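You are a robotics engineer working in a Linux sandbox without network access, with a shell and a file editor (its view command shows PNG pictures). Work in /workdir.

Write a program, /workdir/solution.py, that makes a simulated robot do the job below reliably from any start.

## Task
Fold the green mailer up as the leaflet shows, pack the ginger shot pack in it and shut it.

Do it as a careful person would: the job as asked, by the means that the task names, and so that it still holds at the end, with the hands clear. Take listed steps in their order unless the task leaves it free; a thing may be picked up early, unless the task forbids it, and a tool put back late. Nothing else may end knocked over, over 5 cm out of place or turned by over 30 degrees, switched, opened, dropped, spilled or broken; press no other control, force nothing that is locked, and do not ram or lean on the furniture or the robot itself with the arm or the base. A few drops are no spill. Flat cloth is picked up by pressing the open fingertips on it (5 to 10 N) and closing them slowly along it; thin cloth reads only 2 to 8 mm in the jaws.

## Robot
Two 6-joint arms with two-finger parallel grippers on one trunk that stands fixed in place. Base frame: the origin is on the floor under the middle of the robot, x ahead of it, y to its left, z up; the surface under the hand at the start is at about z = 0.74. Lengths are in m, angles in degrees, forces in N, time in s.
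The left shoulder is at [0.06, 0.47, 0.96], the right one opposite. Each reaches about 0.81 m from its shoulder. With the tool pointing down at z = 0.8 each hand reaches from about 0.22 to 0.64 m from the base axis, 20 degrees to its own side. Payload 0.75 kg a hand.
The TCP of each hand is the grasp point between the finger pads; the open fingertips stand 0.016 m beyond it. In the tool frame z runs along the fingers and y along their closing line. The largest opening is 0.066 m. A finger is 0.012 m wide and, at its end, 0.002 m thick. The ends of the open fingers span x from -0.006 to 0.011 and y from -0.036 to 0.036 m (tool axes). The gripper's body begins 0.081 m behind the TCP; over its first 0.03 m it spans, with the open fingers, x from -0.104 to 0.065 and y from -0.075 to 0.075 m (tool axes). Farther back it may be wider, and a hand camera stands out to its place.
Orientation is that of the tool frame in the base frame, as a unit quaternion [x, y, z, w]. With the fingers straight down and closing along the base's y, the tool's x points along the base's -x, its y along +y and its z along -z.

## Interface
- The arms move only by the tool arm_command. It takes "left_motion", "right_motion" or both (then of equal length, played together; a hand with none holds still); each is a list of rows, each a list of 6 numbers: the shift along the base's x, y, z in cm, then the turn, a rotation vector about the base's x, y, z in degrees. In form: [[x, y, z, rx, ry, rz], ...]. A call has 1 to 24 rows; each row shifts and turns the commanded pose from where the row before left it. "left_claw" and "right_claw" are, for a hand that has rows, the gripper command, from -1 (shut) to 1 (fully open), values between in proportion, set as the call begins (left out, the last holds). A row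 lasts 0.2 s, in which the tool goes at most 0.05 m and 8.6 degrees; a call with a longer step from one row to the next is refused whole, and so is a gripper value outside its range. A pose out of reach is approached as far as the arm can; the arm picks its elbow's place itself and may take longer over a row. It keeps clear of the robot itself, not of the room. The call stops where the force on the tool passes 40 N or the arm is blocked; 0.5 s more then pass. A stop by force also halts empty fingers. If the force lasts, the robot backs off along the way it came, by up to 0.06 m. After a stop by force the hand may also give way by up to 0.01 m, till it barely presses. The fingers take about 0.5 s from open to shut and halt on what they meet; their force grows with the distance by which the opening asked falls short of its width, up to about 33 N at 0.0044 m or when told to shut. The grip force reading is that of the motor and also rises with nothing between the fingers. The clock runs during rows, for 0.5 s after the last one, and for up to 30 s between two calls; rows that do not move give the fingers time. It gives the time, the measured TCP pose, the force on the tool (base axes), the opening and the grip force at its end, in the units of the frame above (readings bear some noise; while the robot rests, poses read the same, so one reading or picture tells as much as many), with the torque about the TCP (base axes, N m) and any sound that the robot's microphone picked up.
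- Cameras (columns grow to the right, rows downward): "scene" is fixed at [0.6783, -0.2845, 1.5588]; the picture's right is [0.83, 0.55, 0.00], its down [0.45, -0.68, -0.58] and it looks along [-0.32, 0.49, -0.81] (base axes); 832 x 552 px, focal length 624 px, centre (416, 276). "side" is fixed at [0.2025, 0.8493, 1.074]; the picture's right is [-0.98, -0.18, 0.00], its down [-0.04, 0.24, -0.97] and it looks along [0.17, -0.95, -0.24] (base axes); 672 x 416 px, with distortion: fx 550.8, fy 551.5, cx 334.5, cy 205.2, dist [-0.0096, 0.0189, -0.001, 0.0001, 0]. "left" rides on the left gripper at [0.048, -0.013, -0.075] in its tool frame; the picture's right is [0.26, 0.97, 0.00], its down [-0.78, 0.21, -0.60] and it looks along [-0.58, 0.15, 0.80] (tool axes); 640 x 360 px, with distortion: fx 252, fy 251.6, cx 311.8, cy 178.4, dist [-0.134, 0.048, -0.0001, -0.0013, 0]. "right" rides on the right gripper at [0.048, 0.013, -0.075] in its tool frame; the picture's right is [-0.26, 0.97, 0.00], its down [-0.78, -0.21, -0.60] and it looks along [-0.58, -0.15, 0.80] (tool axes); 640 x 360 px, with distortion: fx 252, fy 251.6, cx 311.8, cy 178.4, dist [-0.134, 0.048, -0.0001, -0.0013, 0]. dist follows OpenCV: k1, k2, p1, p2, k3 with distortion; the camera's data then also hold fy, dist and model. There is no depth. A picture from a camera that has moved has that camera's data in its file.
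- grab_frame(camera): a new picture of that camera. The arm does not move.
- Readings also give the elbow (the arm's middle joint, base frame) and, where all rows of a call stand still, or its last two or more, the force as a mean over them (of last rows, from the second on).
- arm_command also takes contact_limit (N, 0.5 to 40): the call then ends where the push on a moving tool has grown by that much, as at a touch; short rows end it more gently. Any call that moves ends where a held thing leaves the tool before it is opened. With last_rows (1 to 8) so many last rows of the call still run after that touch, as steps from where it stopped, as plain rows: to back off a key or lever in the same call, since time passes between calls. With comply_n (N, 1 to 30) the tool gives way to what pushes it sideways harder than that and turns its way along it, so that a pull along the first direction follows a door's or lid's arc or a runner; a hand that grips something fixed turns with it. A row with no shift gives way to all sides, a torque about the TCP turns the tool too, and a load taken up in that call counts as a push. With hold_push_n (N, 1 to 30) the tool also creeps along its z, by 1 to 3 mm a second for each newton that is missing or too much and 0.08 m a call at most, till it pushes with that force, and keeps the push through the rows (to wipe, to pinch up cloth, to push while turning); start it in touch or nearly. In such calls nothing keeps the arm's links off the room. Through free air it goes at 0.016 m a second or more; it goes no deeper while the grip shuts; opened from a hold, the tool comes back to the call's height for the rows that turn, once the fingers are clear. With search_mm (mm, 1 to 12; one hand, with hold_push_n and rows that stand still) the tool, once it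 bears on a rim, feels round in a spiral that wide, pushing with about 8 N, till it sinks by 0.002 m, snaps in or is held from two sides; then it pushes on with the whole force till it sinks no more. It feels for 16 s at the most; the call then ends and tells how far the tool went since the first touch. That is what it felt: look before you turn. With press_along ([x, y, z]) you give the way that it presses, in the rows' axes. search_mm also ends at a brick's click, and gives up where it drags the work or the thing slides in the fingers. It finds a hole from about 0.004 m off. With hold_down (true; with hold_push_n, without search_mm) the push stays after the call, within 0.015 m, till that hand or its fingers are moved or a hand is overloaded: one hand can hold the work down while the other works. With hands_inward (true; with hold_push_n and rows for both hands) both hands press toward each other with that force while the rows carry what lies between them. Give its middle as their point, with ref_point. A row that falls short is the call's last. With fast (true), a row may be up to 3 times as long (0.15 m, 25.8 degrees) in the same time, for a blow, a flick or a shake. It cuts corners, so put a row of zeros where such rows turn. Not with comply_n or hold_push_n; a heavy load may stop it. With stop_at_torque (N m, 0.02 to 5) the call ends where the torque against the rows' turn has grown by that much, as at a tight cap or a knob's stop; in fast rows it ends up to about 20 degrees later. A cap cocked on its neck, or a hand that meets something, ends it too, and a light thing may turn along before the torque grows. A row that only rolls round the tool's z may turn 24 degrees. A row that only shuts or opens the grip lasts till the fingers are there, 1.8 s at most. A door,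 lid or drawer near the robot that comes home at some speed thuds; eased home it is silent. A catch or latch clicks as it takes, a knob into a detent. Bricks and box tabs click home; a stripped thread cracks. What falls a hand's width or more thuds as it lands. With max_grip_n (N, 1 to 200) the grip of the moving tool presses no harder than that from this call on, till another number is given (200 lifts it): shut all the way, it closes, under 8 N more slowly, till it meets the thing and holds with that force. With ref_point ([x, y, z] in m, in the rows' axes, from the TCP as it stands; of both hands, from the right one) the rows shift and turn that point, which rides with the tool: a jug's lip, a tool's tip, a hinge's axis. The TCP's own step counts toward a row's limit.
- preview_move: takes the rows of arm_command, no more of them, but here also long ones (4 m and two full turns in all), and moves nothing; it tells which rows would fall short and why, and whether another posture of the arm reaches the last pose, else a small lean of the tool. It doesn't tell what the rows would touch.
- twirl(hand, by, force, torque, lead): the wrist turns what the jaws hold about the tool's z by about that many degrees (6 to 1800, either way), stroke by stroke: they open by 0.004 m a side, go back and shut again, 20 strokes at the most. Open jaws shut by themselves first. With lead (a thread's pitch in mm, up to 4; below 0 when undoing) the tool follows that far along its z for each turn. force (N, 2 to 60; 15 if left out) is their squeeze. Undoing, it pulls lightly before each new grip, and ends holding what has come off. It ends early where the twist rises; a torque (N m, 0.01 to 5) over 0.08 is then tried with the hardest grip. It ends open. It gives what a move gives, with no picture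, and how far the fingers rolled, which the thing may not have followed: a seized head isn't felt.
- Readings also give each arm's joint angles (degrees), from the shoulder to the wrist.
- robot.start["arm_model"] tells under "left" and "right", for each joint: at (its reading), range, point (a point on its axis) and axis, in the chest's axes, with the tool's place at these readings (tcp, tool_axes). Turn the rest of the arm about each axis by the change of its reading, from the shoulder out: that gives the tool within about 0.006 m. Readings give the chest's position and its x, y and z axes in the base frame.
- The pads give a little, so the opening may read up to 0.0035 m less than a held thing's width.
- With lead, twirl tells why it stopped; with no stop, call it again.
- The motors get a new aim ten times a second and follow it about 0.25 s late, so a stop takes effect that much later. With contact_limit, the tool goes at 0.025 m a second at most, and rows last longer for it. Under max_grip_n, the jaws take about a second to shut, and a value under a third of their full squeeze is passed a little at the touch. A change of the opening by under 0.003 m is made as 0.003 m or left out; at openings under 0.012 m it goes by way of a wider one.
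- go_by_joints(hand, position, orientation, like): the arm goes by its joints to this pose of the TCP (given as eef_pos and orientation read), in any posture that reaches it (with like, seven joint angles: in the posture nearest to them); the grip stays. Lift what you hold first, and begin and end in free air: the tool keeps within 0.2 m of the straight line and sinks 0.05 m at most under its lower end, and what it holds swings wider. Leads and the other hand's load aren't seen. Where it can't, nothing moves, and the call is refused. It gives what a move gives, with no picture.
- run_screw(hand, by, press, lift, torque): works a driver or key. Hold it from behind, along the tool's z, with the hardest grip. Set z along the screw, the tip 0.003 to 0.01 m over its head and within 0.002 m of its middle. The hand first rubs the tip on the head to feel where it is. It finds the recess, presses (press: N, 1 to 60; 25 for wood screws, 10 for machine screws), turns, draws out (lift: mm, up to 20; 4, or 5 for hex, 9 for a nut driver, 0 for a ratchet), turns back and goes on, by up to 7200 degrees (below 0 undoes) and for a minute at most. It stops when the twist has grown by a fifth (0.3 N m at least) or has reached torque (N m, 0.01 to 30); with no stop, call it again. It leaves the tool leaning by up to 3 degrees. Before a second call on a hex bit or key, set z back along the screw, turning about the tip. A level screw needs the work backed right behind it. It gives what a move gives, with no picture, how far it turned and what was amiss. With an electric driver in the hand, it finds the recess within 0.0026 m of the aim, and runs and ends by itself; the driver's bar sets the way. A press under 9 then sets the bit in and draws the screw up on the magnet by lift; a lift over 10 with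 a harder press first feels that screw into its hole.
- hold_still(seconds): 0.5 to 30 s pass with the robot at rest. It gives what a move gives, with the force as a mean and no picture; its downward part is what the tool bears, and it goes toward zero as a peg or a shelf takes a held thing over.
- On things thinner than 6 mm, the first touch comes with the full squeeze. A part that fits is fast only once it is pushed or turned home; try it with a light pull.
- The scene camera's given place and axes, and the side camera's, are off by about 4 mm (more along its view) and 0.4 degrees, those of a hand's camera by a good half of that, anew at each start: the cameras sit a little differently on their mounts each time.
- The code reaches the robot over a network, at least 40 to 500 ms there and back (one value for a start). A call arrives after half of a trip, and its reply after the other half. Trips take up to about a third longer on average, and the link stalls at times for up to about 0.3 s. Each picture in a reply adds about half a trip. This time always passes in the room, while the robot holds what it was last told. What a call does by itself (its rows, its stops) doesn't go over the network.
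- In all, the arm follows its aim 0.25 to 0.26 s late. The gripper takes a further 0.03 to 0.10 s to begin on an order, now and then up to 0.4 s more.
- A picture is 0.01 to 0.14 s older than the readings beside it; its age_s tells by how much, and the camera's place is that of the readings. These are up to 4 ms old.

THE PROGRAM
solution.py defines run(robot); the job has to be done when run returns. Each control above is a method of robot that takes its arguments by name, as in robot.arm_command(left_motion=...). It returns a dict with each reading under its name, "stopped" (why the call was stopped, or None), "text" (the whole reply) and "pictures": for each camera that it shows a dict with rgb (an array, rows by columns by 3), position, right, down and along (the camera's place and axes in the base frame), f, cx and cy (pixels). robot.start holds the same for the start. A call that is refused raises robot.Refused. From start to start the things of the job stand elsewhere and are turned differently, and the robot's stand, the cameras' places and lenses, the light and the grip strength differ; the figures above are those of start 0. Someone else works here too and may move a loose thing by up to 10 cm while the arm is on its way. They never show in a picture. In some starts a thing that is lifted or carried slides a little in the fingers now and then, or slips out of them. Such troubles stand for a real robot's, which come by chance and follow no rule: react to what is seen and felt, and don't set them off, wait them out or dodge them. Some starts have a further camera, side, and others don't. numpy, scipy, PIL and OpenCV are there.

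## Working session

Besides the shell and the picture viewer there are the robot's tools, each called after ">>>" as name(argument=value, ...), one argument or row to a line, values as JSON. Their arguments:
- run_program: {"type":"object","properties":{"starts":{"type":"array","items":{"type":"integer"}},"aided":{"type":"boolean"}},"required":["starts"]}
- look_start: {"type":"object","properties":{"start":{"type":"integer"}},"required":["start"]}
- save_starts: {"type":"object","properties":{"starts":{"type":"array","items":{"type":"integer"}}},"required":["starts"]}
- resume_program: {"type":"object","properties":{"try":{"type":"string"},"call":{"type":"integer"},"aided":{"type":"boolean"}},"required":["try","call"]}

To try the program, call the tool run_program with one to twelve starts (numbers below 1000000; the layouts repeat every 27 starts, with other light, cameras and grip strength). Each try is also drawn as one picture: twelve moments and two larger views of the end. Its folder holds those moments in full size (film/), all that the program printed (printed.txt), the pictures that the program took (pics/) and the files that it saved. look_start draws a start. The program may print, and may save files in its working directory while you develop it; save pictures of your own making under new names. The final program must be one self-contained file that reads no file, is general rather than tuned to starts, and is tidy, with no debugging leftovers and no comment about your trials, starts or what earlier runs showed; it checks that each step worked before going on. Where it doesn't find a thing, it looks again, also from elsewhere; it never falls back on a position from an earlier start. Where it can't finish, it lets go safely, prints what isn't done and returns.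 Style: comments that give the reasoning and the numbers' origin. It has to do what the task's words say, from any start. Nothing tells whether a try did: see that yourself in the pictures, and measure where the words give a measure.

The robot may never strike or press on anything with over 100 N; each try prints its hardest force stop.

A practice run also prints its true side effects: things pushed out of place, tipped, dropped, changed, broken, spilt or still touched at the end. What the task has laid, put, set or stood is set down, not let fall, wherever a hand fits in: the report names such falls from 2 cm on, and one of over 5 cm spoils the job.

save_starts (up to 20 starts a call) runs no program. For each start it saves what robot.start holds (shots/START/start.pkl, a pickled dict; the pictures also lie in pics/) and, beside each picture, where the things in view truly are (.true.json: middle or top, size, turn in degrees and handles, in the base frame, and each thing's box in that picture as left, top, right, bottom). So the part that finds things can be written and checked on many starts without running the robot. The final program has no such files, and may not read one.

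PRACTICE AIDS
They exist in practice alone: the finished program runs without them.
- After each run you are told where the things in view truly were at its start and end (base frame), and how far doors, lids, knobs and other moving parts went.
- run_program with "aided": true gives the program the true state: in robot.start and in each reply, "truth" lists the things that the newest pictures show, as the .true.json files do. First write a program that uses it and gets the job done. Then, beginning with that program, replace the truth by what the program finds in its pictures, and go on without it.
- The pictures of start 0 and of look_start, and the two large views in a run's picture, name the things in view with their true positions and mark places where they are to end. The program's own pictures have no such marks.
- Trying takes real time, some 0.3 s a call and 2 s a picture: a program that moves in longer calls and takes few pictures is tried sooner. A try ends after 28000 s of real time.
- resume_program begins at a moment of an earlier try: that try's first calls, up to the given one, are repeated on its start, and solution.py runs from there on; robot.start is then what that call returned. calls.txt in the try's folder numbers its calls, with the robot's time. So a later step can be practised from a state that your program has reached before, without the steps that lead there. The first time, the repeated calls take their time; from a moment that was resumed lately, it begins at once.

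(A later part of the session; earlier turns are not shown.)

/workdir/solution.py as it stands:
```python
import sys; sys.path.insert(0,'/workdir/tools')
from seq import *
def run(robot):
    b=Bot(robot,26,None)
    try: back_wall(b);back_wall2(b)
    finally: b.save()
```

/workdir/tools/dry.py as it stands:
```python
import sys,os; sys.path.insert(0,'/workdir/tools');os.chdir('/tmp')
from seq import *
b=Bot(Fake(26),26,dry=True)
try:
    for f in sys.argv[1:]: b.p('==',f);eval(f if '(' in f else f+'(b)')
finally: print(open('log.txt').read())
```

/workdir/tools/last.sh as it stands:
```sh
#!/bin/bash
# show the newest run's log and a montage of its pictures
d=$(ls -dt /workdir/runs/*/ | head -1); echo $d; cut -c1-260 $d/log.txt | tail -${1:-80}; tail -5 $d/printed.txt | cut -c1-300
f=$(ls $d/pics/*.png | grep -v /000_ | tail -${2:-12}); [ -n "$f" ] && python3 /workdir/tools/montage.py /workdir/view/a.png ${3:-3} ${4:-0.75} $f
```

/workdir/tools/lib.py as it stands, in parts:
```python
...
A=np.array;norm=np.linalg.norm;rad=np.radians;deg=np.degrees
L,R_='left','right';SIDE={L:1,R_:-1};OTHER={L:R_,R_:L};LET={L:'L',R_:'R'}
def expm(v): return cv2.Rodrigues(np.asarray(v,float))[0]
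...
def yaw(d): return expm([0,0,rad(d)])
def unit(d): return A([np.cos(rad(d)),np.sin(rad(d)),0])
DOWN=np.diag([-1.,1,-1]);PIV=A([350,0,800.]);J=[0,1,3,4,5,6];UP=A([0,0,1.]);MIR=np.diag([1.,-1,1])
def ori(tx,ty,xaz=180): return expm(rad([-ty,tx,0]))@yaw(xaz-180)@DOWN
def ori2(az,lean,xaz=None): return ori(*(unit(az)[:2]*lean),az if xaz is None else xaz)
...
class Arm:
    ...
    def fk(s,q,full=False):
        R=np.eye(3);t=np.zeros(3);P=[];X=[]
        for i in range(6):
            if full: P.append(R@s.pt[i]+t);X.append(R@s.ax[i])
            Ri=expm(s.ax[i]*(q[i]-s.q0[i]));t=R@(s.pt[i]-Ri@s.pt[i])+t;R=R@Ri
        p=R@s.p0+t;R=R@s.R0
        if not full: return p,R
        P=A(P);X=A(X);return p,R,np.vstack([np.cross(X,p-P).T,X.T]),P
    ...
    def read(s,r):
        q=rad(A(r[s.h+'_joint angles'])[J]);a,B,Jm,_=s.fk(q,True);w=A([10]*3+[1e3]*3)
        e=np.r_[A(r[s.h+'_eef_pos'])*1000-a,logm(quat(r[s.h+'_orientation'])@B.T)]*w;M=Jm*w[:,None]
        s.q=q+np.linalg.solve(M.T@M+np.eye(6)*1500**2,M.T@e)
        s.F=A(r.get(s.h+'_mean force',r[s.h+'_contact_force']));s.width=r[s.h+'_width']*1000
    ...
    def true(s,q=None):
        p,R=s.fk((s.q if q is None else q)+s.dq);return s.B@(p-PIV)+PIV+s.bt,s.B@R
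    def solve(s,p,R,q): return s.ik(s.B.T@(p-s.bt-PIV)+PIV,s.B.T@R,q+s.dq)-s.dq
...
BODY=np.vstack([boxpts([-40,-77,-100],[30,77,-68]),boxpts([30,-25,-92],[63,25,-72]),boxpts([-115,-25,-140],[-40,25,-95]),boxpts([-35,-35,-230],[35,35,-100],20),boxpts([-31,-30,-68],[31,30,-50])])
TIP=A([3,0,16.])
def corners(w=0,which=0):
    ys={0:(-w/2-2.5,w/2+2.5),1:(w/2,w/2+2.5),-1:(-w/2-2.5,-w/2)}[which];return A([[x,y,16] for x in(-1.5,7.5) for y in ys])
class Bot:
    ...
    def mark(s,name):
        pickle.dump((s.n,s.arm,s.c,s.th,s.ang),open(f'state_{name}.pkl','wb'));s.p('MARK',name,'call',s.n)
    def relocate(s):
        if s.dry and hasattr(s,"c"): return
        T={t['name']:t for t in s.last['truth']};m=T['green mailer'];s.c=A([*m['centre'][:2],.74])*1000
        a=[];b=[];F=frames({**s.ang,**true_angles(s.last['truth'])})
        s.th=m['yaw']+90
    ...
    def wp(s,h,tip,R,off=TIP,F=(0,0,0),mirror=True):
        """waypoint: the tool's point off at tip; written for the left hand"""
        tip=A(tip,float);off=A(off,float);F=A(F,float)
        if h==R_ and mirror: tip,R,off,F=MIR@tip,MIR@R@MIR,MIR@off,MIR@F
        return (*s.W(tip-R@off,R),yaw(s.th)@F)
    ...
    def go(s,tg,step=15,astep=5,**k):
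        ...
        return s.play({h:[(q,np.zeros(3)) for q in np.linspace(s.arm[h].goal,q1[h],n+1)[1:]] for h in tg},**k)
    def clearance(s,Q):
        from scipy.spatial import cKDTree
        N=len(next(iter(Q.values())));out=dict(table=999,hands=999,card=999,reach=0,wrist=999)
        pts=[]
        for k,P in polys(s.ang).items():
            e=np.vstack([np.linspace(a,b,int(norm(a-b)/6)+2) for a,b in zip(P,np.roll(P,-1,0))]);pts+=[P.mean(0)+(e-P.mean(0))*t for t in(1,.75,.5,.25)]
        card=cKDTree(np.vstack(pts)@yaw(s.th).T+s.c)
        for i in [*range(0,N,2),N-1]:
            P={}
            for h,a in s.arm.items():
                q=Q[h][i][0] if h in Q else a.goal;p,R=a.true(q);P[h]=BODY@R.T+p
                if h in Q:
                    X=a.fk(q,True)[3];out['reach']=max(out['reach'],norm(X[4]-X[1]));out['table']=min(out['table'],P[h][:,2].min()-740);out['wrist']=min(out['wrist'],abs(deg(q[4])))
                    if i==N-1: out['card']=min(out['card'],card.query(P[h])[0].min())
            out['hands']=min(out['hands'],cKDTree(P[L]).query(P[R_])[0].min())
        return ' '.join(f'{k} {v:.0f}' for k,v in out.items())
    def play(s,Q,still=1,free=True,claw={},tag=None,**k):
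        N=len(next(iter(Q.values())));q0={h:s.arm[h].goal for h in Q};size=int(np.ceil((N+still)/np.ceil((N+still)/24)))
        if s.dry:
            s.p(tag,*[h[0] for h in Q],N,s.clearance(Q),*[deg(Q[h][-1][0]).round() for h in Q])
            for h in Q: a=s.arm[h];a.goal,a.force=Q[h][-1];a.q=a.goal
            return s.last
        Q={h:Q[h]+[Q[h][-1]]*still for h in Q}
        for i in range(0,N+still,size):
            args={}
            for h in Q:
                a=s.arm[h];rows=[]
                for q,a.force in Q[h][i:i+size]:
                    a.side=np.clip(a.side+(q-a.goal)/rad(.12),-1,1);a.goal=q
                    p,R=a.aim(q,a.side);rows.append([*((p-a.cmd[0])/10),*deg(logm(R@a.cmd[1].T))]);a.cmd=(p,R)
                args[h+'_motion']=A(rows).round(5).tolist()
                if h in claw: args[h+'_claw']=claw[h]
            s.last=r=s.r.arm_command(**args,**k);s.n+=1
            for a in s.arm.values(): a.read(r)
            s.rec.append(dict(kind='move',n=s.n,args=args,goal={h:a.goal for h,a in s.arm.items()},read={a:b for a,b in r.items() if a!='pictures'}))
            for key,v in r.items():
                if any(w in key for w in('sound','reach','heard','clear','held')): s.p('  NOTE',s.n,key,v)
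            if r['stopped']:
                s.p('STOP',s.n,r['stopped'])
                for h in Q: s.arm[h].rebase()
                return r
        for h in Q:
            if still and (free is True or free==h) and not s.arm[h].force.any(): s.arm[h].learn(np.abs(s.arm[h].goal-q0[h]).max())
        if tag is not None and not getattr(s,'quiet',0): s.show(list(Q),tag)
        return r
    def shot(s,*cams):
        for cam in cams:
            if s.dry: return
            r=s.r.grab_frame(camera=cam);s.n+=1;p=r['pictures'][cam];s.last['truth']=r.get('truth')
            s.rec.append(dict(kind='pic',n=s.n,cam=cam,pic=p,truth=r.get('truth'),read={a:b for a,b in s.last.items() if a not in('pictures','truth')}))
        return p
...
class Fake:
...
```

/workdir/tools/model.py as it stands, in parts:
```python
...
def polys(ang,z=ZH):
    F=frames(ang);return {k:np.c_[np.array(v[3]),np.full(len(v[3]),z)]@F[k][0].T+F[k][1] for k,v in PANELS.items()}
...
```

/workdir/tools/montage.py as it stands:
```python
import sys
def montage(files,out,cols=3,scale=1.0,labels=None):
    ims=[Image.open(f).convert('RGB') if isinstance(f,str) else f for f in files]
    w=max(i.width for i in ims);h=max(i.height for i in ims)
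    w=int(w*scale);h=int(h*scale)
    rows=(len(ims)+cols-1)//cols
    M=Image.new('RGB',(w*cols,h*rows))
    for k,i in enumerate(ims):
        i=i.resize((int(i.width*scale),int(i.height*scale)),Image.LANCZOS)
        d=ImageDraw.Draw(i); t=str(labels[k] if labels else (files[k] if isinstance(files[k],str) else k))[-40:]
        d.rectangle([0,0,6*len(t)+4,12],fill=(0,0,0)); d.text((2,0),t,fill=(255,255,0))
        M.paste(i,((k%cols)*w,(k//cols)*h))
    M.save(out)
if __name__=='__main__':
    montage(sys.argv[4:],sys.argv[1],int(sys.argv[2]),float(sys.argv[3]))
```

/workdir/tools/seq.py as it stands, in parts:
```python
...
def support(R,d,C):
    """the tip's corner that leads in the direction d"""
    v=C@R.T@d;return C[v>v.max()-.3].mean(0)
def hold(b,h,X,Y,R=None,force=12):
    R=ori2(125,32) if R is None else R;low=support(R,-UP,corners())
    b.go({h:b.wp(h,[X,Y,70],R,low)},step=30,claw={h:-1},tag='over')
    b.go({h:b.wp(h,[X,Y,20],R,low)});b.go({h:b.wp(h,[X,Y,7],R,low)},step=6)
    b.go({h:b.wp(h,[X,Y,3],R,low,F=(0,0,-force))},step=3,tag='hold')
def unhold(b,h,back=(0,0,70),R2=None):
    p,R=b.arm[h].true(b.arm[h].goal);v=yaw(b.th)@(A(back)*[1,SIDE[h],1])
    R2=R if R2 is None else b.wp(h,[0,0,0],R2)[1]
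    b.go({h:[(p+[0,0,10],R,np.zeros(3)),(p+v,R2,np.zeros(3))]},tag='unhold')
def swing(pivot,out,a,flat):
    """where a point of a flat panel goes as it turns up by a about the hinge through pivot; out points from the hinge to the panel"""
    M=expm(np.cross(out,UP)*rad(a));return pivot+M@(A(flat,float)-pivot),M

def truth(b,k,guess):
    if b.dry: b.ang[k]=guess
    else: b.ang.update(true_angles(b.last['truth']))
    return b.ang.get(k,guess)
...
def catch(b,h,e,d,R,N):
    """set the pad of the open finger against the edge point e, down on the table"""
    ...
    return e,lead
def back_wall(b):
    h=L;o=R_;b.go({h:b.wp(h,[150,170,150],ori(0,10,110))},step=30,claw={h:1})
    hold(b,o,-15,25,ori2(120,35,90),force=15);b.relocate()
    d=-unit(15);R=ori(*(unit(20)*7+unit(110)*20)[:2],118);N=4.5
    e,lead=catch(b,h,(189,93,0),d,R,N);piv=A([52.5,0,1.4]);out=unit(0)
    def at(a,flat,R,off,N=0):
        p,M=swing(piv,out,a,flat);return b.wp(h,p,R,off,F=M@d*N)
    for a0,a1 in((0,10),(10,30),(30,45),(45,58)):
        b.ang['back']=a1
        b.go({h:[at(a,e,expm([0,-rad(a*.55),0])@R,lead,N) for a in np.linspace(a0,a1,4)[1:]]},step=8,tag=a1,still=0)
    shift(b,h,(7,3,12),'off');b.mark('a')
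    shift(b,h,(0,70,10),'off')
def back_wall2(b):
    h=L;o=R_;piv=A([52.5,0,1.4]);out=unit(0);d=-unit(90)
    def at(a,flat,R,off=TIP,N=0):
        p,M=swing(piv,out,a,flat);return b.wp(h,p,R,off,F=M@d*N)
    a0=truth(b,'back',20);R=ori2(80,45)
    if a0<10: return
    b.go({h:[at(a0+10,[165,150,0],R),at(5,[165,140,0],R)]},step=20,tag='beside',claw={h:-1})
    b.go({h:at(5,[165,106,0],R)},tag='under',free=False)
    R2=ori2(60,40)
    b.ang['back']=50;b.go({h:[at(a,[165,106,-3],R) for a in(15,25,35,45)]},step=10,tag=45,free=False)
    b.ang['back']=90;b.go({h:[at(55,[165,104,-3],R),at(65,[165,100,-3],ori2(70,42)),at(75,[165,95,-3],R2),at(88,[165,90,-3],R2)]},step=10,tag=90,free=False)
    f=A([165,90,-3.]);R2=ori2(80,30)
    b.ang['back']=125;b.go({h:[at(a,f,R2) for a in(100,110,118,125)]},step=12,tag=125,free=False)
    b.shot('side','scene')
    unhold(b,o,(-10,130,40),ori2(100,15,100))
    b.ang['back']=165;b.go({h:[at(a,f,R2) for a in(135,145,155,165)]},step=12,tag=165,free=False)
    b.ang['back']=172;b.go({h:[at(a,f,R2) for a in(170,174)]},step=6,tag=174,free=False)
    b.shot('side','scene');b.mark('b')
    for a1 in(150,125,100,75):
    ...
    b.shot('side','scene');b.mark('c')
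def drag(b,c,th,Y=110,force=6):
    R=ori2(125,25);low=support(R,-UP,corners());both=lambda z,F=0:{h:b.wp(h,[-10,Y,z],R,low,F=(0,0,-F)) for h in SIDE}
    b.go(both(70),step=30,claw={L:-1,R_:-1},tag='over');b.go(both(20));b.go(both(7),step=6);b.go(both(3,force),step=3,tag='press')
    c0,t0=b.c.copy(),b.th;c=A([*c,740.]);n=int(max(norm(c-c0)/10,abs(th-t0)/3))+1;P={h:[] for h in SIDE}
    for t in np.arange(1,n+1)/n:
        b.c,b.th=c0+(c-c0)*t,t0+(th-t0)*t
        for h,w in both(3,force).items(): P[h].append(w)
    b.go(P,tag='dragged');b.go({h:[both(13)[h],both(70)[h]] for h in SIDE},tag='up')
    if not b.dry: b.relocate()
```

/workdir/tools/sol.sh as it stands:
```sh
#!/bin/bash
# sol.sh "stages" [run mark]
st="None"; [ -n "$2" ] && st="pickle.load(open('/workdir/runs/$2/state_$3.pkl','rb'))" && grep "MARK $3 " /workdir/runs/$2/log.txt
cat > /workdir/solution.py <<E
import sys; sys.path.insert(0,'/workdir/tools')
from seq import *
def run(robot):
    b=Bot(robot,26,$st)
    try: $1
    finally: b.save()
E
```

View /workdir/view/a.png

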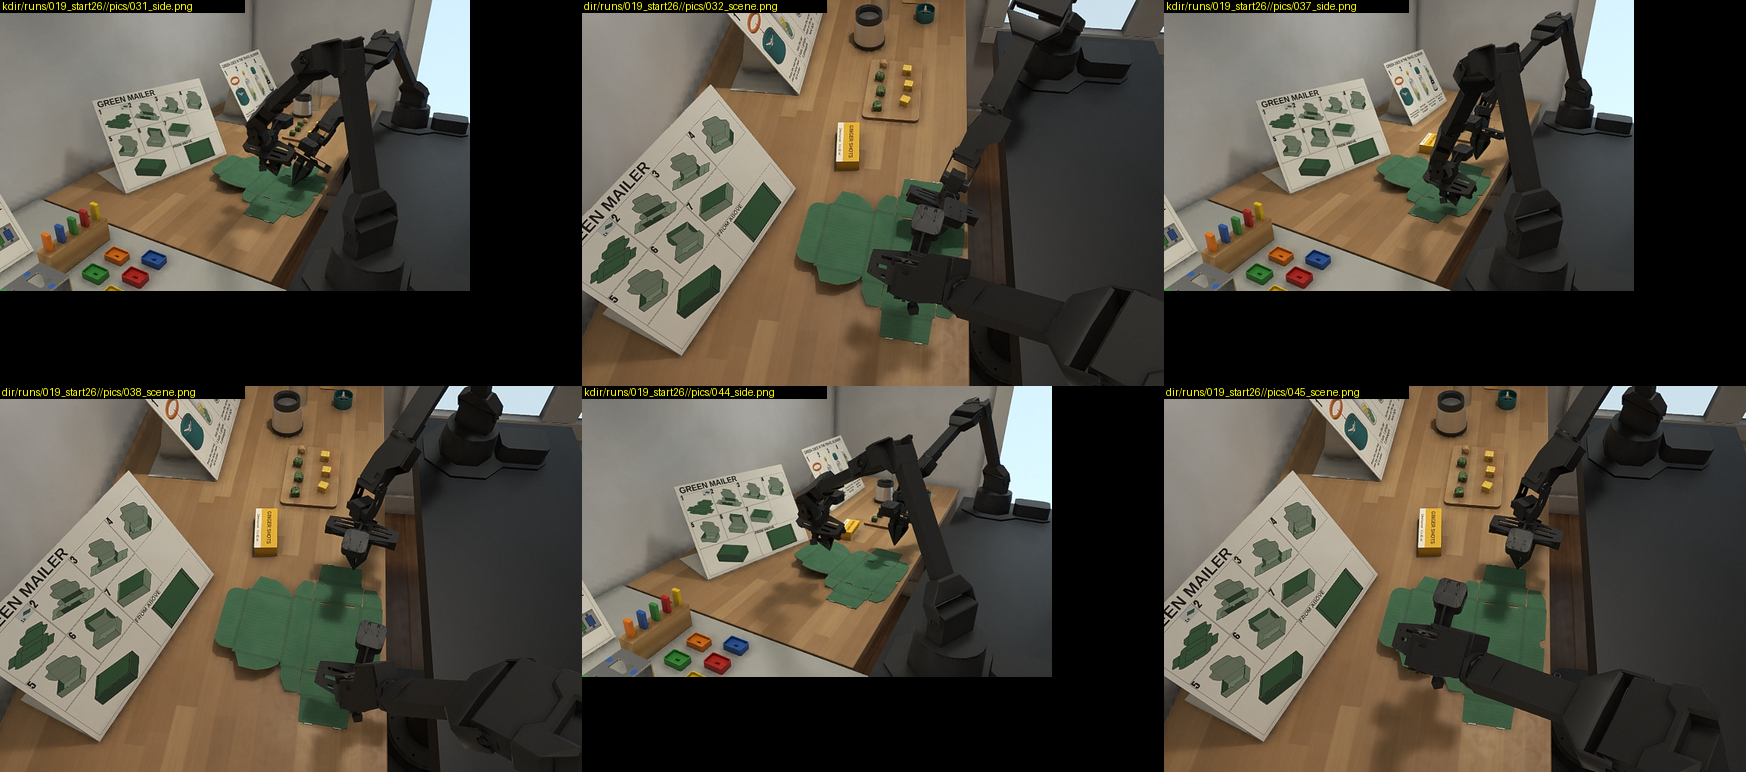

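```bash
cd /workdir; python3 - <<'E'
s=open('tools/lib.py').read()
a=s.index("    def clearance(s,Q):");b=s.index("    def play(")
s=s[:a]+'''    def clearance(s,Q):
        from scipy.spatial import cKDTree
        N=len(next(iter(Q.values())));out=dict(table=999,hands=999,reach=0,wrist=999);card={L:(999,''),R_:(999,'')};a0=getattr(s,'ang0',s.ang);s.ang0=dict(s.ang)
        for i in [*range(0,N,2),N-1]:
            pts=[];nm=[];t=(i+1)/N
            for k,P in polys({k:v*t+a0.get(k,0)*(1-t) for k,v in s.ang.items()}).items():
                e=np.vstack([np.linspace(a,b,int(norm(a-b)/6)+2) for a,b in zip(P,np.roll(P,-1,0))]);pts+=[P.mean(0)+(e-P.mean(0))*t for t in(1,.8,.6,.4,.2)];nm+=[k]*5*len(e)
            tree=cKDTree(np.vstack(pts)@yaw(s.th).T+s.c);P={}
            for h,a in s.arm.items():
                q=Q[h][i][0] if h in Q else a.goal;p,R=a.true(q);P[h]=np.vstack([BODY,fingers(a.width)])@R.T+p
                d,j=tree.query(P[h]);m=d.argmin();card[h]=min(card[h],(d[m],nm[j[m]]+('*' if m>=len(BODY) else '')))
                if h in Q:
                    X=a.fk(q,True)[3];out['reach']=max(out['reach'],norm(X[4]-X[1]));out['table']=min(out['table'],P[h][:len(BODY),2].min()-740);out['wrist']=min(out['wrist'],abs(deg(q[4])))
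                    low=P[h][P[h][:,2]<840];out['minx']=min(out.get('minx',999),low[:,0].min() if len(low) else 999)
            out['hands']=min(out['hands'],cKDTree(P[L]).query(P[R_])[0].min())
        return ' '.join(f'{k} {v:.0f}' for k,v in out.items())+' '+' '.join(f'{h[0]}:{v[1]} {v[0]:.0f}' for h,v in card.items())
'''+s[b:]
s=s.replace("TIP=A([3,0,16.])","""def fingers(w): return A([[x,sg*(w/2+y),16-d] for d in(35,45,55,65) for sg in(1,-1) for x in np.linspace(-1.5-.44*d,7.5+.34*d,5) for y in(0,min(2.5+.44*d,24)/2,min(2.5+.44*d,24))])
TIP=A([3,0,16.])""")
s=s.replace("""        if s.dry:
            s.p(tag,*[h[0] for h in Q],N,s.clearance(Q),*[deg(Q[h][-1][0]).round() for h in Q])""","""        if s.dry:
            for h,v in claw.items(): s.arm[h].width=33*(v+1)
            s.p(tag,*[h[0] for h in Q],N,s.clearance(Q),*[' '.join(f'{v:.0f}' for v in deg(Q[h][-1][0])[3:]) for h in Q])""")
open('tools/lib.py','w').write(s)

s=open('tools/seq.py').read()
a=s.index("def back_wall(b):");b=s.index("def drag(")
s=s[:a]+'''def back_wall(b):
    h=L;o=R_;b.go({h:b.wp(h,[150,170,150],ori(0,10,110))},step=30,claw={h:1})
    hold(b,o,-25,40,ori2(120,32,120),force=15);b.relocate()
    d=-unit(15);R=ori(*(unit(20)*7+unit(110)*20)[:2],118);N=4.5
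    e,lead=catch(b,h,(189,93,0),d,R,N);piv=A([52.5,0,1.4]);out=unit(0)
    def at(a,flat,R,off,N=0):
        p,M=swing(piv,out,a,flat);return b.wp(h,p,R,off,F=M@d*N)
    for a0,a1 in((0,10),(10,30),(30,44)):
        b.ang['back']=a1
        b.go({h:[at(a,e,expm([0,-rad(a*.55),0])@R,lead,N) for a in np.linspace(a0,a1,4)[1:]]},step=8,tag=a1,still=0)
    b.ang['back']=10
    b.go({h:[at(a,e+[k,0,0],expm([0,-rad(a*.55),0])@R,lead) for a,k in((40,2),(30,6),(20,9),(8,10))]},tag='down');b.mark('a')
def back_wall2(b):
    h=L;o=R_;piv=A([52.5,0,1.4]);out=unit(0);d=-unit(15);R0=ori(*(unit(20)*7+unit(110)*20)[:2],118)
    a0=truth(b,'back',10)
    lead=support(R0,d,corners(66,1 if R0[:,1]@d<0 else -1))
    def at(a,N=0,gap=0,depth=17,Y=93,R=R0):
        p,M=swing(piv,out,a,[189+gap,Y,0]);psi=rad(max(a,85));return b.wp(h,p-depth*A([np.cos(psi),0,np.sin(psi)]),R,lead,F=M@d*N)
    b.go({h:at(a0,gap=8)},tag='low');b.go({h:[at(a0),at(a0,4)]},step=4,tag='edge')
    for a0,a1,N in((a0,30,4),(30,50,3),(50,75,1),(75,95,0),(95,115,0)):
        b.ang['back']=a1;b.go({h:[at(a,N) for a in np.linspace(a0,a1,4)[1:]]},step=10,tag=a1,free=False,still=0)
    b.shot('side')
    unhold(b,o,(-20,130,30),ori2(100,20,100))
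    for a0,a1 in((115,140),(140,160),(160,175)):
        b.ang['back']=a1;b.go({h:[at(a) for a in np.linspace(a0,a1,4)[1:]]},step=10,tag=a1,free=False,still=0)
    b.shot('side');b.mark('b')
    for a0,a1 in((175,140),(140,100),(100,70)):
        b.ang['back']=max(a1,90);b.go({h:[at(a) for a in np.linspace(a0,a1,4)[1:]]},step=15,tag=a1,free=False,still=0)
    b.shot('side','scene');b.mark('c')
'''+s[b:]
open('tools/seq.py','w').write(s)
E
python3 tools/dry.py back_wall back_wall2 | cut -c1-170 | grep -v None
```

```text
== back_wall
over r 13 table 114 hands 152 reach 483 wrist 20 minx 300 l:bearL* 189 r:base* 92 -4 20 10
hold r 4 table 47 hands 171 reach 449 wrist 12 minx 222 l:bearL* 189 r:base* 25 -8 12 14
near l 3 table 57 hands 120 reach 559 wrist 59 minx 450 l:wingL* 31 r:base* 25 18 59 -44
edge l 5 table 55 hands 114 reach 554 wrist 58 minx 444 l:wingL* 28 r:base* 25 18 58 -45
seat l 2 table 55 hands 114 reach 551 wrist 58 minx 444 l:wingL* 28 r:base* 25 18 58 -45
  stall 0.0 z 0.0 free 7.8
10 l 4 table 59 hands 100 reach 548 wrist 51 minx 437 l:wingL* 26 r:base* 25 16 51 -45
30 l 6 table 84 hands 69 reach 525 wrist 36 minx 436 l:wingL* 29 r:base* 25 12 36 -44
44 l 6 table 114 hands 52 reach 480 wrist 26 minx 427 l:wingL* 30 r:base* 25 6 26 -40
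down l 8 table 74 hands 55 reach 545 wrist 27 minx 440 l:wingL* 27 r:base* 25 16 54 -45
MARK a call 0
== back_wall2
low l 1 table 63 hands 117 reach 555 wrist 60 minx 448 l:wingL* 16 r:base* 25 17 60 -44
edge l 3 table 61 hands 110 reach 552 wrist 58 minx 440 l:wingL* 12 r:base* 25 18 58 -44
30 l 6 table 69 hands 90 reach 546 wrist 58 minx 450 l:wingL* 12 r:base* 25 17 60 -43
50 l 6 table 113 hands 77 reach 533 wrist 59 minx 456 l:tuck* 15 r:base* 25 17 59 -41
75 l 6 table 149 hands 57 reach 508 wrist 56 minx 999 l:tuck* 13 r:base* 25 17 56 -39
95 l 6 table 172 hands 40 reach 469 wrist 52 minx 999 l:tuck 14 r:wingR 5 17 52 -37
115 l 6 table 165 hands 39 reach 435 wrist 46 minx 999 l:tuck* 14 r:wingR 1 18 46 -36
unhold r 13 table 49 hands 49 reach 449 wrist 12 minx 219 l:tuck* 14 r:tuck 0 25 23 -45
140 l 6 table 134 hands 115 reach 401 wrist 38 minx 999 l:tuck* 2 r:tuck 33 21 38 -36
160 l 6 table 98 hands 101 reach 367 wrist 30 minx 218 l:tuck* 9 r:wingR* 45 27 30 -40
175 l 6 table 68 hands 100 reach 349 wrist 25 minx 207 l:tuck* 27 r:wingR* 56 33 25 -47
MARK b call 0
140 l 6 table 80 hands 100 reach 371 wrist 27 minx 209 l:tuck* 6 r:wingR* 45 21 38 -36
100 l 6 table 143 hands 120 reach 433 wrist 40 minx 999 l:tuck* 3 r:tuck 33 18 51 -37
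70 l 6 table 167 hands 142 reach 484 wrist 52 minx 999 l:tuck* 2 r:tuck 47 17 57 -39
MARK c call 0
```

```bash
cd /workdir; cat > /tmp/h.py <<'E'
import sys,os; sys.path.insert(0,'/workdir/tools');os.chdir('/tmp')
from seq import *
b=Bot(Fake(26),26,dry=True);b.arm[R_].width=0
for X,Y in((-25,40),(-35,40),(-35,10),(-35,60)):
  for az,lean,xaz in((120,32,120),(140,35,140),(160,35,160),(160,35,-20),(140,40,-40),(180,35,180),(100,45,10),(100,45,190),(150,42,60),(150,42,240)):
    R=ori2(az,lean,xaz);p,Rw,_=b.wp(R_,[X,Y,3],R);a=b.arm[R_];q=a.solve(p,Rw,a.solve(p,DOWN,a.q0));out=[]
    for an in(100,115,125):
        b.ang={'back':an-6,'lid':12};b.ang0=b.ang;out.append(b.clearance({R_:[(q,0)]}))
    print(X,Y,az,lean,xaz,' '.join(out[0].split()[:2]+out[0].split()[6:10]),[o.split('r:')[1] for o in out],deg(q[3:]).round())
E
python3 /tmp/h.py
```

```text
-25 40 120 32 120 table 44 wrist 11 minx 220 ['tuck 2', 'wingR 1', 'lid 1'] [-8. 11. 15.]
-25 40 140 35 140 table 41 wrist 20 minx 214 ['tuck 4', 'tuck 1', 'tuck 2'] [-54.  20.  81.]
-25 40 160 35 160 table 41 wrist 36 minx 217 ['tuck 6', 'tuck 1', 'tuck 2'] [-49.  36.  94.]
-25 40 160 35 -20 table 26 wrist 36 minx 146 ['base* 19', 'lid 15', 'tuck 3'] [-50.  36. 276.]
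-25 40 140 40 -40 table 12 wrist 19 minx 164 ['front* 16', 'wingR 14', 'tuck 2'] [-81.  19. 289.]
-25 40 180 35 180 table 41 wrist 53 minx 219 ['tuck 9', 'tuck 4', 'tuck 1'] [-41.  53. 104.]
-25 40 100 45 10 table 8 wrist 18 minx 187 ['innerR 7', 'wingR 2', 'wingR 1'] [-59. -18. -45.]
-25 40 100 45 190 table 8 wrist 18 minx 251 ['wingR 3', 'wingR 1', 'wingR 1'] [119.  18. -43.]
-25 40 150 42 60 table 14 wrist 28 minx 177 ['base* 16', 'lid 5', 'tuck 2'] [-74.  28.  21.]
-25 40 150 42 240 table 14 wrist 28 minx 198 ['front* 16', 'wingR 3', 'tuck 2'] [-76.  28. 203.]
-35 40 120 32 120 table 44 wrist 10 minx 210 ['wingR 8', 'tuck 1', 'tuck 1'] [-12.  10.  20.]
-35 40 140 35 140 table 41 wrist 20 minx 204 ['tuck 12', 'tuck 2', 'tuck 1'] [-55.  20.  83.]
-35 40 160 35 160 table 41 wrist 36 minx 207 ['tuck 13', 'tuck 3', 'tuck 0'] [-49.  36.  96.]
-35 40 160 35 -20 table 26 wrist 36 minx 136 ['front* 19', 'front* 19', 'lid 2'] [-50.  36. 277.]
-35 40 140 40 -40 table 12 wrist 20 minx 154 ['front* 16', 'front* 16', 'lid 4'] [-81.  20. 290.]
-35 40 180 35 180 table 41 wrist 53 minx 209 ['tuck 18', 'tuck 0', 'tuck 5'] [-42.  53. 105.]
-35 40 100 45 10 table 8 wrist 18 minx 177 ['innerR 7', 'wingR 3', 'wingR 1'] [-55. -18. -48.]
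-35 40 100 45 190 table 8 wrist 18 minx 241 ['wingR 2', 'wingR 2', 'lid 1'] [123.  18. -47.]
-35 40 150 42 60 table 14 wrist 29 minx 167 ['front* 16', 'lid 13', 'tuck 1'] [-74.  29.  23.]
-35 40 150 42 240 table 14 wrist 28 minx 188 ['front* 16', 'lid 7', 'tuck 2'] [-76.  28. 204.]
-35 10 120 32 120 table 44 wrist 15 minx 212 ['lid 8', 'lid 1', 'lid 1'] [-11.  15.  20.]
-35 10 140 35 140 table 41 wrist 23 minx 205 ['tuck 10', 'tuck 1', 'tuck 1'] [-47.  23.  75.]
-35 10 160 35 160 table 41 wrist 40 minx 209 ['tuck 12', 'tuck 1', 'tuck 1'] [-45.  40.  90.]
-35 10 160 35 -20 table 26 wrist 40 minx 137 ['front* 19', 'front* 19', 'tuck 2'] [-45.  40. 272.]
-35 10 140 40 -40 table 12 wrist 22 minx 155 ['base* 16', 'base* 16', 'wingR 2'] [-69.  22. 278.]
-35 10 180 35 180 table 41 wrist 58 minx 210 ['tuck 18', 'tuck 1', 'tuck 5'] [-39.  58. 100.]
-35 10 100 45 10 table 8 wrist 15 minx 179 ['outerR 7', 'wingR 1', 'lid 2'] [-63. -15. -38.]
-35 10 100 45 190 table 8 wrist 15 minx 243 ['wingR 2', 'wingR 1', 'wingR 1'] [114.  15. -36.]
-35 10 150 42 60 table 14 wrist 31 minx 168 ['front* 16', 'lid 13', 'tuck 1'] [-66.  31.  14.]
-35 10 150 42 240 table 14 wrist 30 minx 190 ['front* 16', 'lid 8', 'tuck 1'] [-67.  30. 195.]
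-35 60 120 32 120 table 44 wrist 8 minx 209 ['wingR 8', 'tuck 1', 'tuck 2'] [-13.   8.  20.]
-35 60 140 35 140 table 41 wrist 18 minx 203 ['tuck 10', 'tuck 2', 'tuck 3'] [-62.  18.  90.]
-35 60 160 35 160 table 41 wrist 34 minx 206 ['tuck 12', 'tuck 2', 'tuck 2'] [-53.  34. 100.]
-35 60 160 35 -20 table 26 wrist 34 minx 135 ['fearR* 19', 'fearR* 19', 'tuck 4'] [-54.  34. 281.]
-35 60 140 40 -40 table 12 wrist 19 minx 153 ['front* 16', 'front* 16', 'wingR 4'] [ 90. -19. 119.]
-35 60 180 35 180 table 41 wrist 50 minx 208 ['tuck 18', 'tuck 2', 'tuck 5'] [-44.  50. 108.]
-35 60 100 45 10 table 8 wrist 20 minx 176 ['innerR 7', 'wingR 2', 'lid 2'] [-231.   20.  127.]
-35 60 100 45 190 table 8 wrist 20 minx 240 ['innerR 7', 'wingR 3', 'wingR 2'] [127.  20. -52.]
-35 60 150 42 60 table 14 wrist 28 minx 166 ['front* 16', 'wingR 13', 'tuck 3'] [-80.  28.  29.]
-35 60 150 42 240 table 14 wrist 28 minx 187 ['fearR* 16', 'wingR 7', 'tuck 3'] [-82.  28. 210.]
```

```bash
cd /workdir; python3 - <<'E'
s=open('tools/seq.py').read()
s=s.replace("hold(b,o,-25,40,ori2(120,32,120),force=15)","hold(b,o,-33,25,ori2(145,35,150),force=15)")
s=s.replace("""    def at(a,N=0,gap=0,depth=17,Y=93,R=R0):
""","""    def at(a,N=0,gap=0,depth=17,Y=93):
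        R=ori(*(unit(20)*7+unit(110)*20)[:2],np.interp(a,[45,90],[118,92]))
""")
s=s.replace("(75,95,0),(95,115,0)):","(75,98,0)):").replace("((115,140),(140,160),(160,175))","((98,120),(120,140),(140,160),(160,175))")
s=s.replace("unhold(b,o,(-20,130,30),ori2(100,20,100))","unhold(b,o,(-20,150,25),ori2(140,32,130))")
open('tools/seq.py','w').write(s)
E
python3 tools/dry.py back_wall back_wall2 | cut -c1-170 | grep -v None | tail -16
```

```text
edge l 3 table 61 hands 124 reach 552 wrist 58 minx 440 l:wingL* 12 r:front* 23 18 58 -44
30 l 6 table 69 hands 104 reach 546 wrist 58 minx 450 l:wingL* 12 r:front* 23 17 60 -43
50 l 6 table 113 hands 82 reach 533 wrist 59 minx 456 l:tuck* 15 r:front* 23 17 59 -44
75 l 9 table 146 hands 62 reach 507 wrist 55 minx 999 l:tuck* 11 r:front* 23 17 55 -57
98 l 6 table 171 hands 63 reach 458 wrist 49 minx 999 l:tuck* 10 r:tuck 15 18 49 -65
unhold r 15 table 45 hands 65 reach 468 wrist 12 minx 187 l:tuck* 13 r:tuck 14 -84 12 98
120 l 6 table 159 hands 150 reach 416 wrist 43 minx 999 l:tuck* 15 r:tuck 55 20 43 -64
140 l 6 table 132 hands 141 reach 380 wrist 36 minx 999 l:tuck* 20 r:wingR* 51 23 36 -65
160 l 6 table 97 hands 136 reach 352 wrist 28 minx 214 l:tuck* 18 r:wingR* 46 29 28 -70
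175 l 6 table 66 hands 136 reach 334 wrist 23 minx 187 l:tuck* 27 r:wingR* 54 37 23 -78
MARK b call 0
140 l 6 table 78 hands 136 reach 356 wrist 25 minx 191 l:tuck* 18 r:wingR* 47 23 36 -65
100 l 6 table 142 hands 144 reach 419 wrist 38 minx 999 l:tuck* 14 r:tuck 55 18 49 -65
70 l 6 table 166 hands 163 reach 476 wrist 50 minx 999 l:tuck 8 r:innerR* 57 17 56 -55
MARK c call 0
```

>>> run_program(
  starts=[26],
  aided=true,
)

```text
start 26: the program ran to its end; ended at 66 s after 33 calls; force stops 0; side effects: gift flap is still touched; picture: runs/020_start26/film.png
truly, at the start (base frame, m): green mailer middle [0.358, 0.054, 0.741], turned -93.0 degrees; ginger shot pack middle [0.537, -0.212, 0.758], turned 97.0 degrees; green mailer inside top [0.362, 0.054, 0.743], turned -93.0 degrees; kale wad middle [0.481, -0.35, 0.764], turned -85.0 degrees; pineapple cube middle [0.41, -0.375, 0.764], turned -111.0 degrees; green mailer right inner wall middle [0.35, -0.112, 0.741], turned to 0.0 degrees (shut 90.0, open 0.0); green mailer right wall top middle [0.351, -0.085, 0.741], turned to 0.0 degrees (shut 90.0, open 0.0); kale wad middle [0.477, -0.407, 0.764], turned -98.0 degrees; pineapple cube middle [0.405, -0.435, 0.764], turned -97.0 degrees; green mailer right back ear middle [0.428, -0.057, 0.741], turned to 0.0 degrees (shut 90.0, open 0.0); green mailer right outer wall middle [0.353, -0.058, 0.741], turned to 0.0 degrees (shut 90.0, open 0.0); green mailer front wall middle [0.282, 0.058, 0.741], turned to 0.0 degrees (shut 90.0, open 0.0); small chopping board middle [0.445, -0.435, 0.746], turned -90.0 degrees; green mailer left front ear middle [0.288, 0.165, 0.741], turned to -0.0 degrees (shut 90.0, open 0.0); green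 mailer right lid wing middle [0.506, -0.047, 0.741], turned to 0.0 degrees (shut 90.0, open 0.0); green mailer right front ear middle [0.278, -0.05, 0.741], turned to -0.0 degrees (shut 90.0, open 0.0)
truly, at the end (base frame, m): green mailer middle [0.29, 0.015, 0.746], turned -73.0 degrees; ginger shot pack middle [0.537, -0.212, 0.758], turned 97.0 degrees; green mailer inside top [0.294, 0.016, 0.747], turned -73.0 degrees; green mailer right wall top middle [0.33, -0.119, 0.746], turned to -0.0 degrees (shut 90.0, open 0.0); green mailer right outer wall middle [0.322, -0.093, 0.746], turned to 0.2 degrees (shut 90.0, open 0.0); green mailer right front ear middle [0.249, -0.11, 0.752], turned to 1.3 degrees (shut 90.0, open 0.0); green mailer right inner wall middle [0.338, -0.145, 0.746], turned to -0.0 degrees (shut 90.0, open 0.0); green mailer left lid wing middle [0.391, 0.144, 0.799], turned to 1.4 degrees (shut 90.0, open 0.0); green mailer tuck flap middle [0.473, 0.07, 0.839], turned to 0.1 degrees (shut 90.0, open 0.0); green mailer lid middle [0.418, 0.053, 0.798], turned to 0.6 degrees (shut 90.0, open 0.0); green mailer right back ear middle [0.389, -0.068, 0.754], turned to 0.0 degrees (shut 90.0, open 0.0); green mailer front wall middle [0.217, -0.007, 0.752], turned to 1.3 degrees (shut 90.0, open 0.0); green mailer left back ear middle [0.326, 0.138, 0.754], turned to 0.0 degrees (shut 90.0, open 0.0); green mailer back wall middle [0.359, 0.036, 0.755], turned to 39.0 degrees (shut 90.0, open 0.0); green mailer right lid wing middle [0.446, -0.036, 0.799], turned to -0.0 degrees (shut 90.0, open 0.0); green mailer left outer wall middle [0.257, 0.122, 0.746], turned to 0.0 degrees (shut 90.0, open 0.0)
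truly, parts that move: green mailer right inner wall turns from 90 (shut) to 0 (open) degrees: 0 at the start, 0 to 0 on the way, -0 at the end; green mailer right wall top turns from 90 (shut) to 0 (open) degrees: 0 at the start, 0 to 0 on the way, -0 at the end; green mailer right back ear turns from 90 (shut) to 0 (open) degrees: 0 at the start, 0 to 0 on the way, 0 at the end; green mailer right outer wall turns from 90 (shut) to 0 (open) degrees: 0 at the start, 0 to 0.2 on the way, 0.2 at the end; green mailer front wall turns from 90 (shut) to 0 (open) degrees: 0 at the start, 0 to 1.3 on the way, 1.3 at the end; green mailer left front ear turns from 90 (shut) to 0 (open) degrees: -0 at the start, -0 to -0 on the way, 0 at the end; green mailer right lid wing turns from 90 (shut) to 0 (open) degrees: 0 at the start, 0 to 0 on the way, -0 at the end; green mailer right front ear turns from 90 (shut) to 0 (open) degrees: -0 at the start, -0 to 1.3 on the way, 1.3 at the end
```

```bash
cd /workdir; tools/last.sh 60 6 2 0.9
```

```text
/workdir/runs/020_start26/
2 over r(-29,24,69) e(0.4,0.6,-3.4) F(-2,-4,2) | 0,0,1 0 0 
5 hold r(-30,23,6) e(0.2,-0.1,0.8) F(-1,-4,18) | -0,1,1 0 0 
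9 near l(168,77,8) e(0.5,0.9,-0.8) F(6,-4,-2) | 0,0,1 0 0 
10 edge l(162,74,9) e(0.3,-0.4,1.1) F(11,-3,-1) | 0,0,1 0 0 
11 seat l(162,75,9) e(0.2,-0.2,1.4) F(9,-1,0) | 0,0,1 0 0 
  stall -0.2 z 1.6 free 7.8
12 10 l(158,77,26) e(-1.2,1.7,-2.4) F(10,-2,-2) | -1,-0,1 1 0 back=6 lid=4
13 30 l(142,78,63) e(-1.2,3.2,-4.4) F(8,-2,-2) | -1,-0,2 1 0 back=18 lid=13 wingL=5
14 44 l(117,73,83) e(-6.7,-1.7,-7.6) F(4,-3,-2) | -1,-0,1 1 0 back=4 lid=-1 wingL=1
15 down l(170,75,24) e(-0.2,0.4,-1.7) F(-5,4,1) | -1,-0,1 1 0 
MARK a call 15
16 low l(169,74,9) e(0.8,-0.4,8.0) F(-10,6,8) | -1,-0,1 1 0 
17 edge l(166,74,8) e(5.8,-0.5,7.9) F(9,-1,4) | -1,-0,1 1 0 
18 30 l(145,76,56) e(2.5,1.4,-2.9) F(10,-2,-1) | -3,1,1 2 0 back=18 lid=8 wingL=3
19 50 l(116,78,95) e(4.0,1.7,0.2) F(9,-3,2) | -3,2,1 2 0 back=35 lid=14 wingL=5
20 75 l(59,83,118) e(3.2,-0.3,-1.5) F(6,-3,0) | -3,2,1 2 0 back=62 lid=12 wingL=3
21 98 l(6,86,123) e(1.9,-2.0,1.2) F(5,-3,-0) | -3,2,1 2 0 back=87 lid=10
23 unhold r(-49,173,35) e(0.8,-1.8,4.6) F(1,3,-4) | -67,-45,1 20 0 back=40 lid=1
24 120 l(-38,87,106) e(1.3,-0.9,-2.0) F(3,-2,-2) | -67,-45,1 20 0 
25 140 l(-71,87,76) e(0.5,-0.7,-4.8) F(1,0,1) | -67,-45,1 20 0 
26 160 l(-93,87,40) e(-0.7,-1.0,-5.7) F(-0,-0,2) | -67,-45,1 20 0 
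27 175 l(-101,87,10) e(-1.6,-0.4,-5.4) F(1,-0,2) | -67,-45,1 20 0 
MARK b call 28
29 140 l(-72,87,79) e(-0.7,-1.2,-2.0) F(0,-1,-3) | -67,-45,1 20 0 
30 100 l(-0,87,116) e(-0.7,-0.7,-5.6) F(-3,2,-1) | -67,-45,1 20 0 
31 70 l(67,82,112) e(-0.9,-0.0,-4.4) F(-4,2,-0) | -66,-44,6 20 4 
MARK c call 33
```

```bash
cd /workdir; python3 - <<'E'
s=open('tools/seq.py').read()
a=s.index("def back_wall(b):");b=s.index("def drag(")
s=s[:a]+'''class Fold:
    """a panel's edge point e that turns about the hinge through piv"""
    def __init__(s,b,h,name,piv,out,e,d): s.b,s.h,s.name,s.piv,s.out,s.e,s.d=b,h,name,A([*piv,1.4]),unit(out),A([*e,0.]),unit(d)
    def lift(s,R,top,N=4.5):
        b,h=s.b,s.h;e,lead=catch(b,h,s.e,s.d,R,N);ax=np.cross(s.out,UP)
        def at(a,N=0,gap=0):
            p,M=swing(s.piv,s.out,a,e+s.out*gap);return b.wp(h,p,expm(ax*rad(a*.55))@R,lead,F=M@s.d*N)
        b.ang[s.name]=top;b.go({h:[at(a,N) for a in np.linspace(0,top,9)[1:]]},step=8,tag='lifted')
        b.ang[s.name]=top/3;b.go({h:[at(top*t,0,k) for t,k in((.9,2),(.6,6),(.3,10))]},tag='down')
    def at(s,a,R,w,N=0,gap=0,depth=15):
        hor=-s.out*np.sin(rad(max(a,60)))-UP*np.cos(rad(max(a,60)))*(a>90)
        lead=support(R,hor,corners(w,(1 if R[:,1]@s.d<0 else -1) if w else 0));p,M=swing(s.piv,s.out,a,s.e+s.out*gap)
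        psi=rad(max(a,np.degrees(np.arccos(-R[:,2]@s.out))+(0 if w else 24)));p=p-depth*(s.out*np.cos(psi)+UP*np.sin(psi))
        p[2]=max(p[2],1+(R@lead)[2]-(corners(w)@R.T)[:,2].min());return s.b.wp(s.h,p,R,lead,F=M@s.d*N)
    def push(s,Rf,w,stops,N,depth=15):
        b,h=s.b,s.h;a0=stops[0];at=lambda a,N=0,gap=0:s.at(a,Rf(a),w,N,gap,depth);p,R,_=at(a0,gap=12)
        b.go({h:(p+UP*40,R,_)},step=30,claw={h:w/33-1});b.go({h:at(a0,gap=12)},step=8,tag='low');b.go({h:[at(a0),at(a0,N)]},step=4,tag='edge',free=False)
        for a0,a1 in zip(stops,stops[1:]):
            b.ang[s.name]=a1;b.go({h:[at(a,np.interp(a,[30,75],[N,0])) for a in np.linspace(a0,a1,int(abs(a1-a0)/8)+2)[1:]]},step=10,tag=a1,free=False)
def back_wall(b):
    h=L;o=R_;b.go({h:b.wp(h,[150,170,150],ori(0,10,110))},step=30,claw={h:1})
    hold(b,o,-33,25,ori2(145,35,150),force=15);b.relocate()
    f=Fold(b,h,'back',(52.5,0),0,(189,93),195);t=(unit(20)*7+unit(110)*20)[:2];Rf=lambda a:ori(*t,np.interp(a,[45,90],[118,92]))
    f.lift(Rf(0),32)
    f.push(Rf,66,[truth(b,'back',5),30,60,98,60,30],4,17);b.mark('a')
    unhold(b,o,(0,30,50),ori2(130,20,150));hold(b,o,-25,160,ori2(80,25,110),force=18);b.relocate()
    f.push(Rf,66,[truth(b,'back',40),60,100,140,175],1,17);b.shot('side');b.mark('b')
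    for a0,a1 in((175,140),(140,100),(100,60)):
        b.ang['back']=max(a1,90);b.go({h:[f.at(a,Rf(a),66,depth=17) for a in np.linspace(a0,a1,4)[1:]]},step=15,tag=a1,free=False,still=0)
    b.shot('side','scene');b.mark('c')
'''+s[b:]
open('tools/seq.py','w').write(s)
E
tools/sol.sh "back_wall(b)"; python3 tools/dry.py back_wall | cut -c1-170 | grep -v None | tail -26
```

```text
  stall 0.0 z 0.0 free 7.8
lifted l 16 table 59 hands 76 reach 547 wrist 35 minx 434 l:wingL* 28 r:front* 23 12 35 -44
down l 6 table 78 hands 80 reach 541 wrist 36 minx 437 l:wingL* 29 r:front* 23 16 53 -45
low l 5 table 56 hands 131 reach 562 wrist 61 minx 455 l:wingL* 22 r:front* 23 17 61 -44
edge l 4 table 56 hands 128 reach 558 wrist 58 minx 443 l:wingL* 18 r:front* 23 18 58 -45
30 l 7 table 64 hands 105 reach 549 wrist 58 minx 441 l:wingL* 15 r:front* 23 17 60 -43
60 l 8 table 113 hands 73 reach 534 wrist 58 minx 465 l:tuck* 12 r:front* 23 17 58 -49
98 l 10 table 160 hands 63 reach 489 wrist 49 minx 999 l:tuck* 10 r:tuck 15 19 49 -65
60 l 10 table 156 hands 63 reach 496 wrist 50 minx 999 l:tuck* 10 r:front* 23 17 58 -49
30 l 8 table 106 hands 76 reach 537 wrist 58 minx 454 l:tuck* 13 r:front* 23 17 60 -43
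MARK a call 0
unhold r 8 table 45 hands 88 reach 471 wrist 26 minx 215 l:wingL* 15 r:front* 25 -6 36 43
over r 9 table 105 hands 95 reach 459 wrist 30 minx 284 l:wingL* 15 r:outerR* 80 37 37 -47
hold r 5 table 48 hands 152 reach 396 wrist 29 minx 247 l:wingL* 15 r:innerR* 26 47 29 -58
low l 5 table 133 hands 157 reach 542 wrist 62 minx 999 l:tuck* 16 r:innerR* 26 17 62 -41
edge l 4 table 126 hands 152 reach 533 wrist 60 minx 516 l:wingL* 16 r:innerR* 26 17 60 -42
60 l 6 table 131 hands 152 reach 523 wrist 58 minx 999 l:tuck* 12 r:innerR* 26 17 58 -49
100 l 12 table 159 hands 147 reach 490 wrist 49 minx 999 l:tuck* 10 r:wingR 11 19 49 -65
140 l 12 table 129 hands 145 reach 409 wrist 35 minx 999 l:lid* 18 r:wingR 15 24 35 -67
175 l 10 table 63 hands 140 reach 345 wrist 22 minx 186 l:wingL* 24 r:innerR* 26 39 22 -81
MARK b call 0
140 l 6 table 75 hands 140 reach 350 wrist 24 minx 190 l:wingL* 24 r:innerR* 26 24 35 -67
100 l 6 table 139 hands 146 reach 416 wrist 38 minx 999 l:lid* 16 r:wingR 13 19 49 -65
60 l 8 table 156 hands 147 reach 496 wrist 50 minx 999 l:lid* 1 r:wingR 10 17 58 -49
MARK c call 0
```

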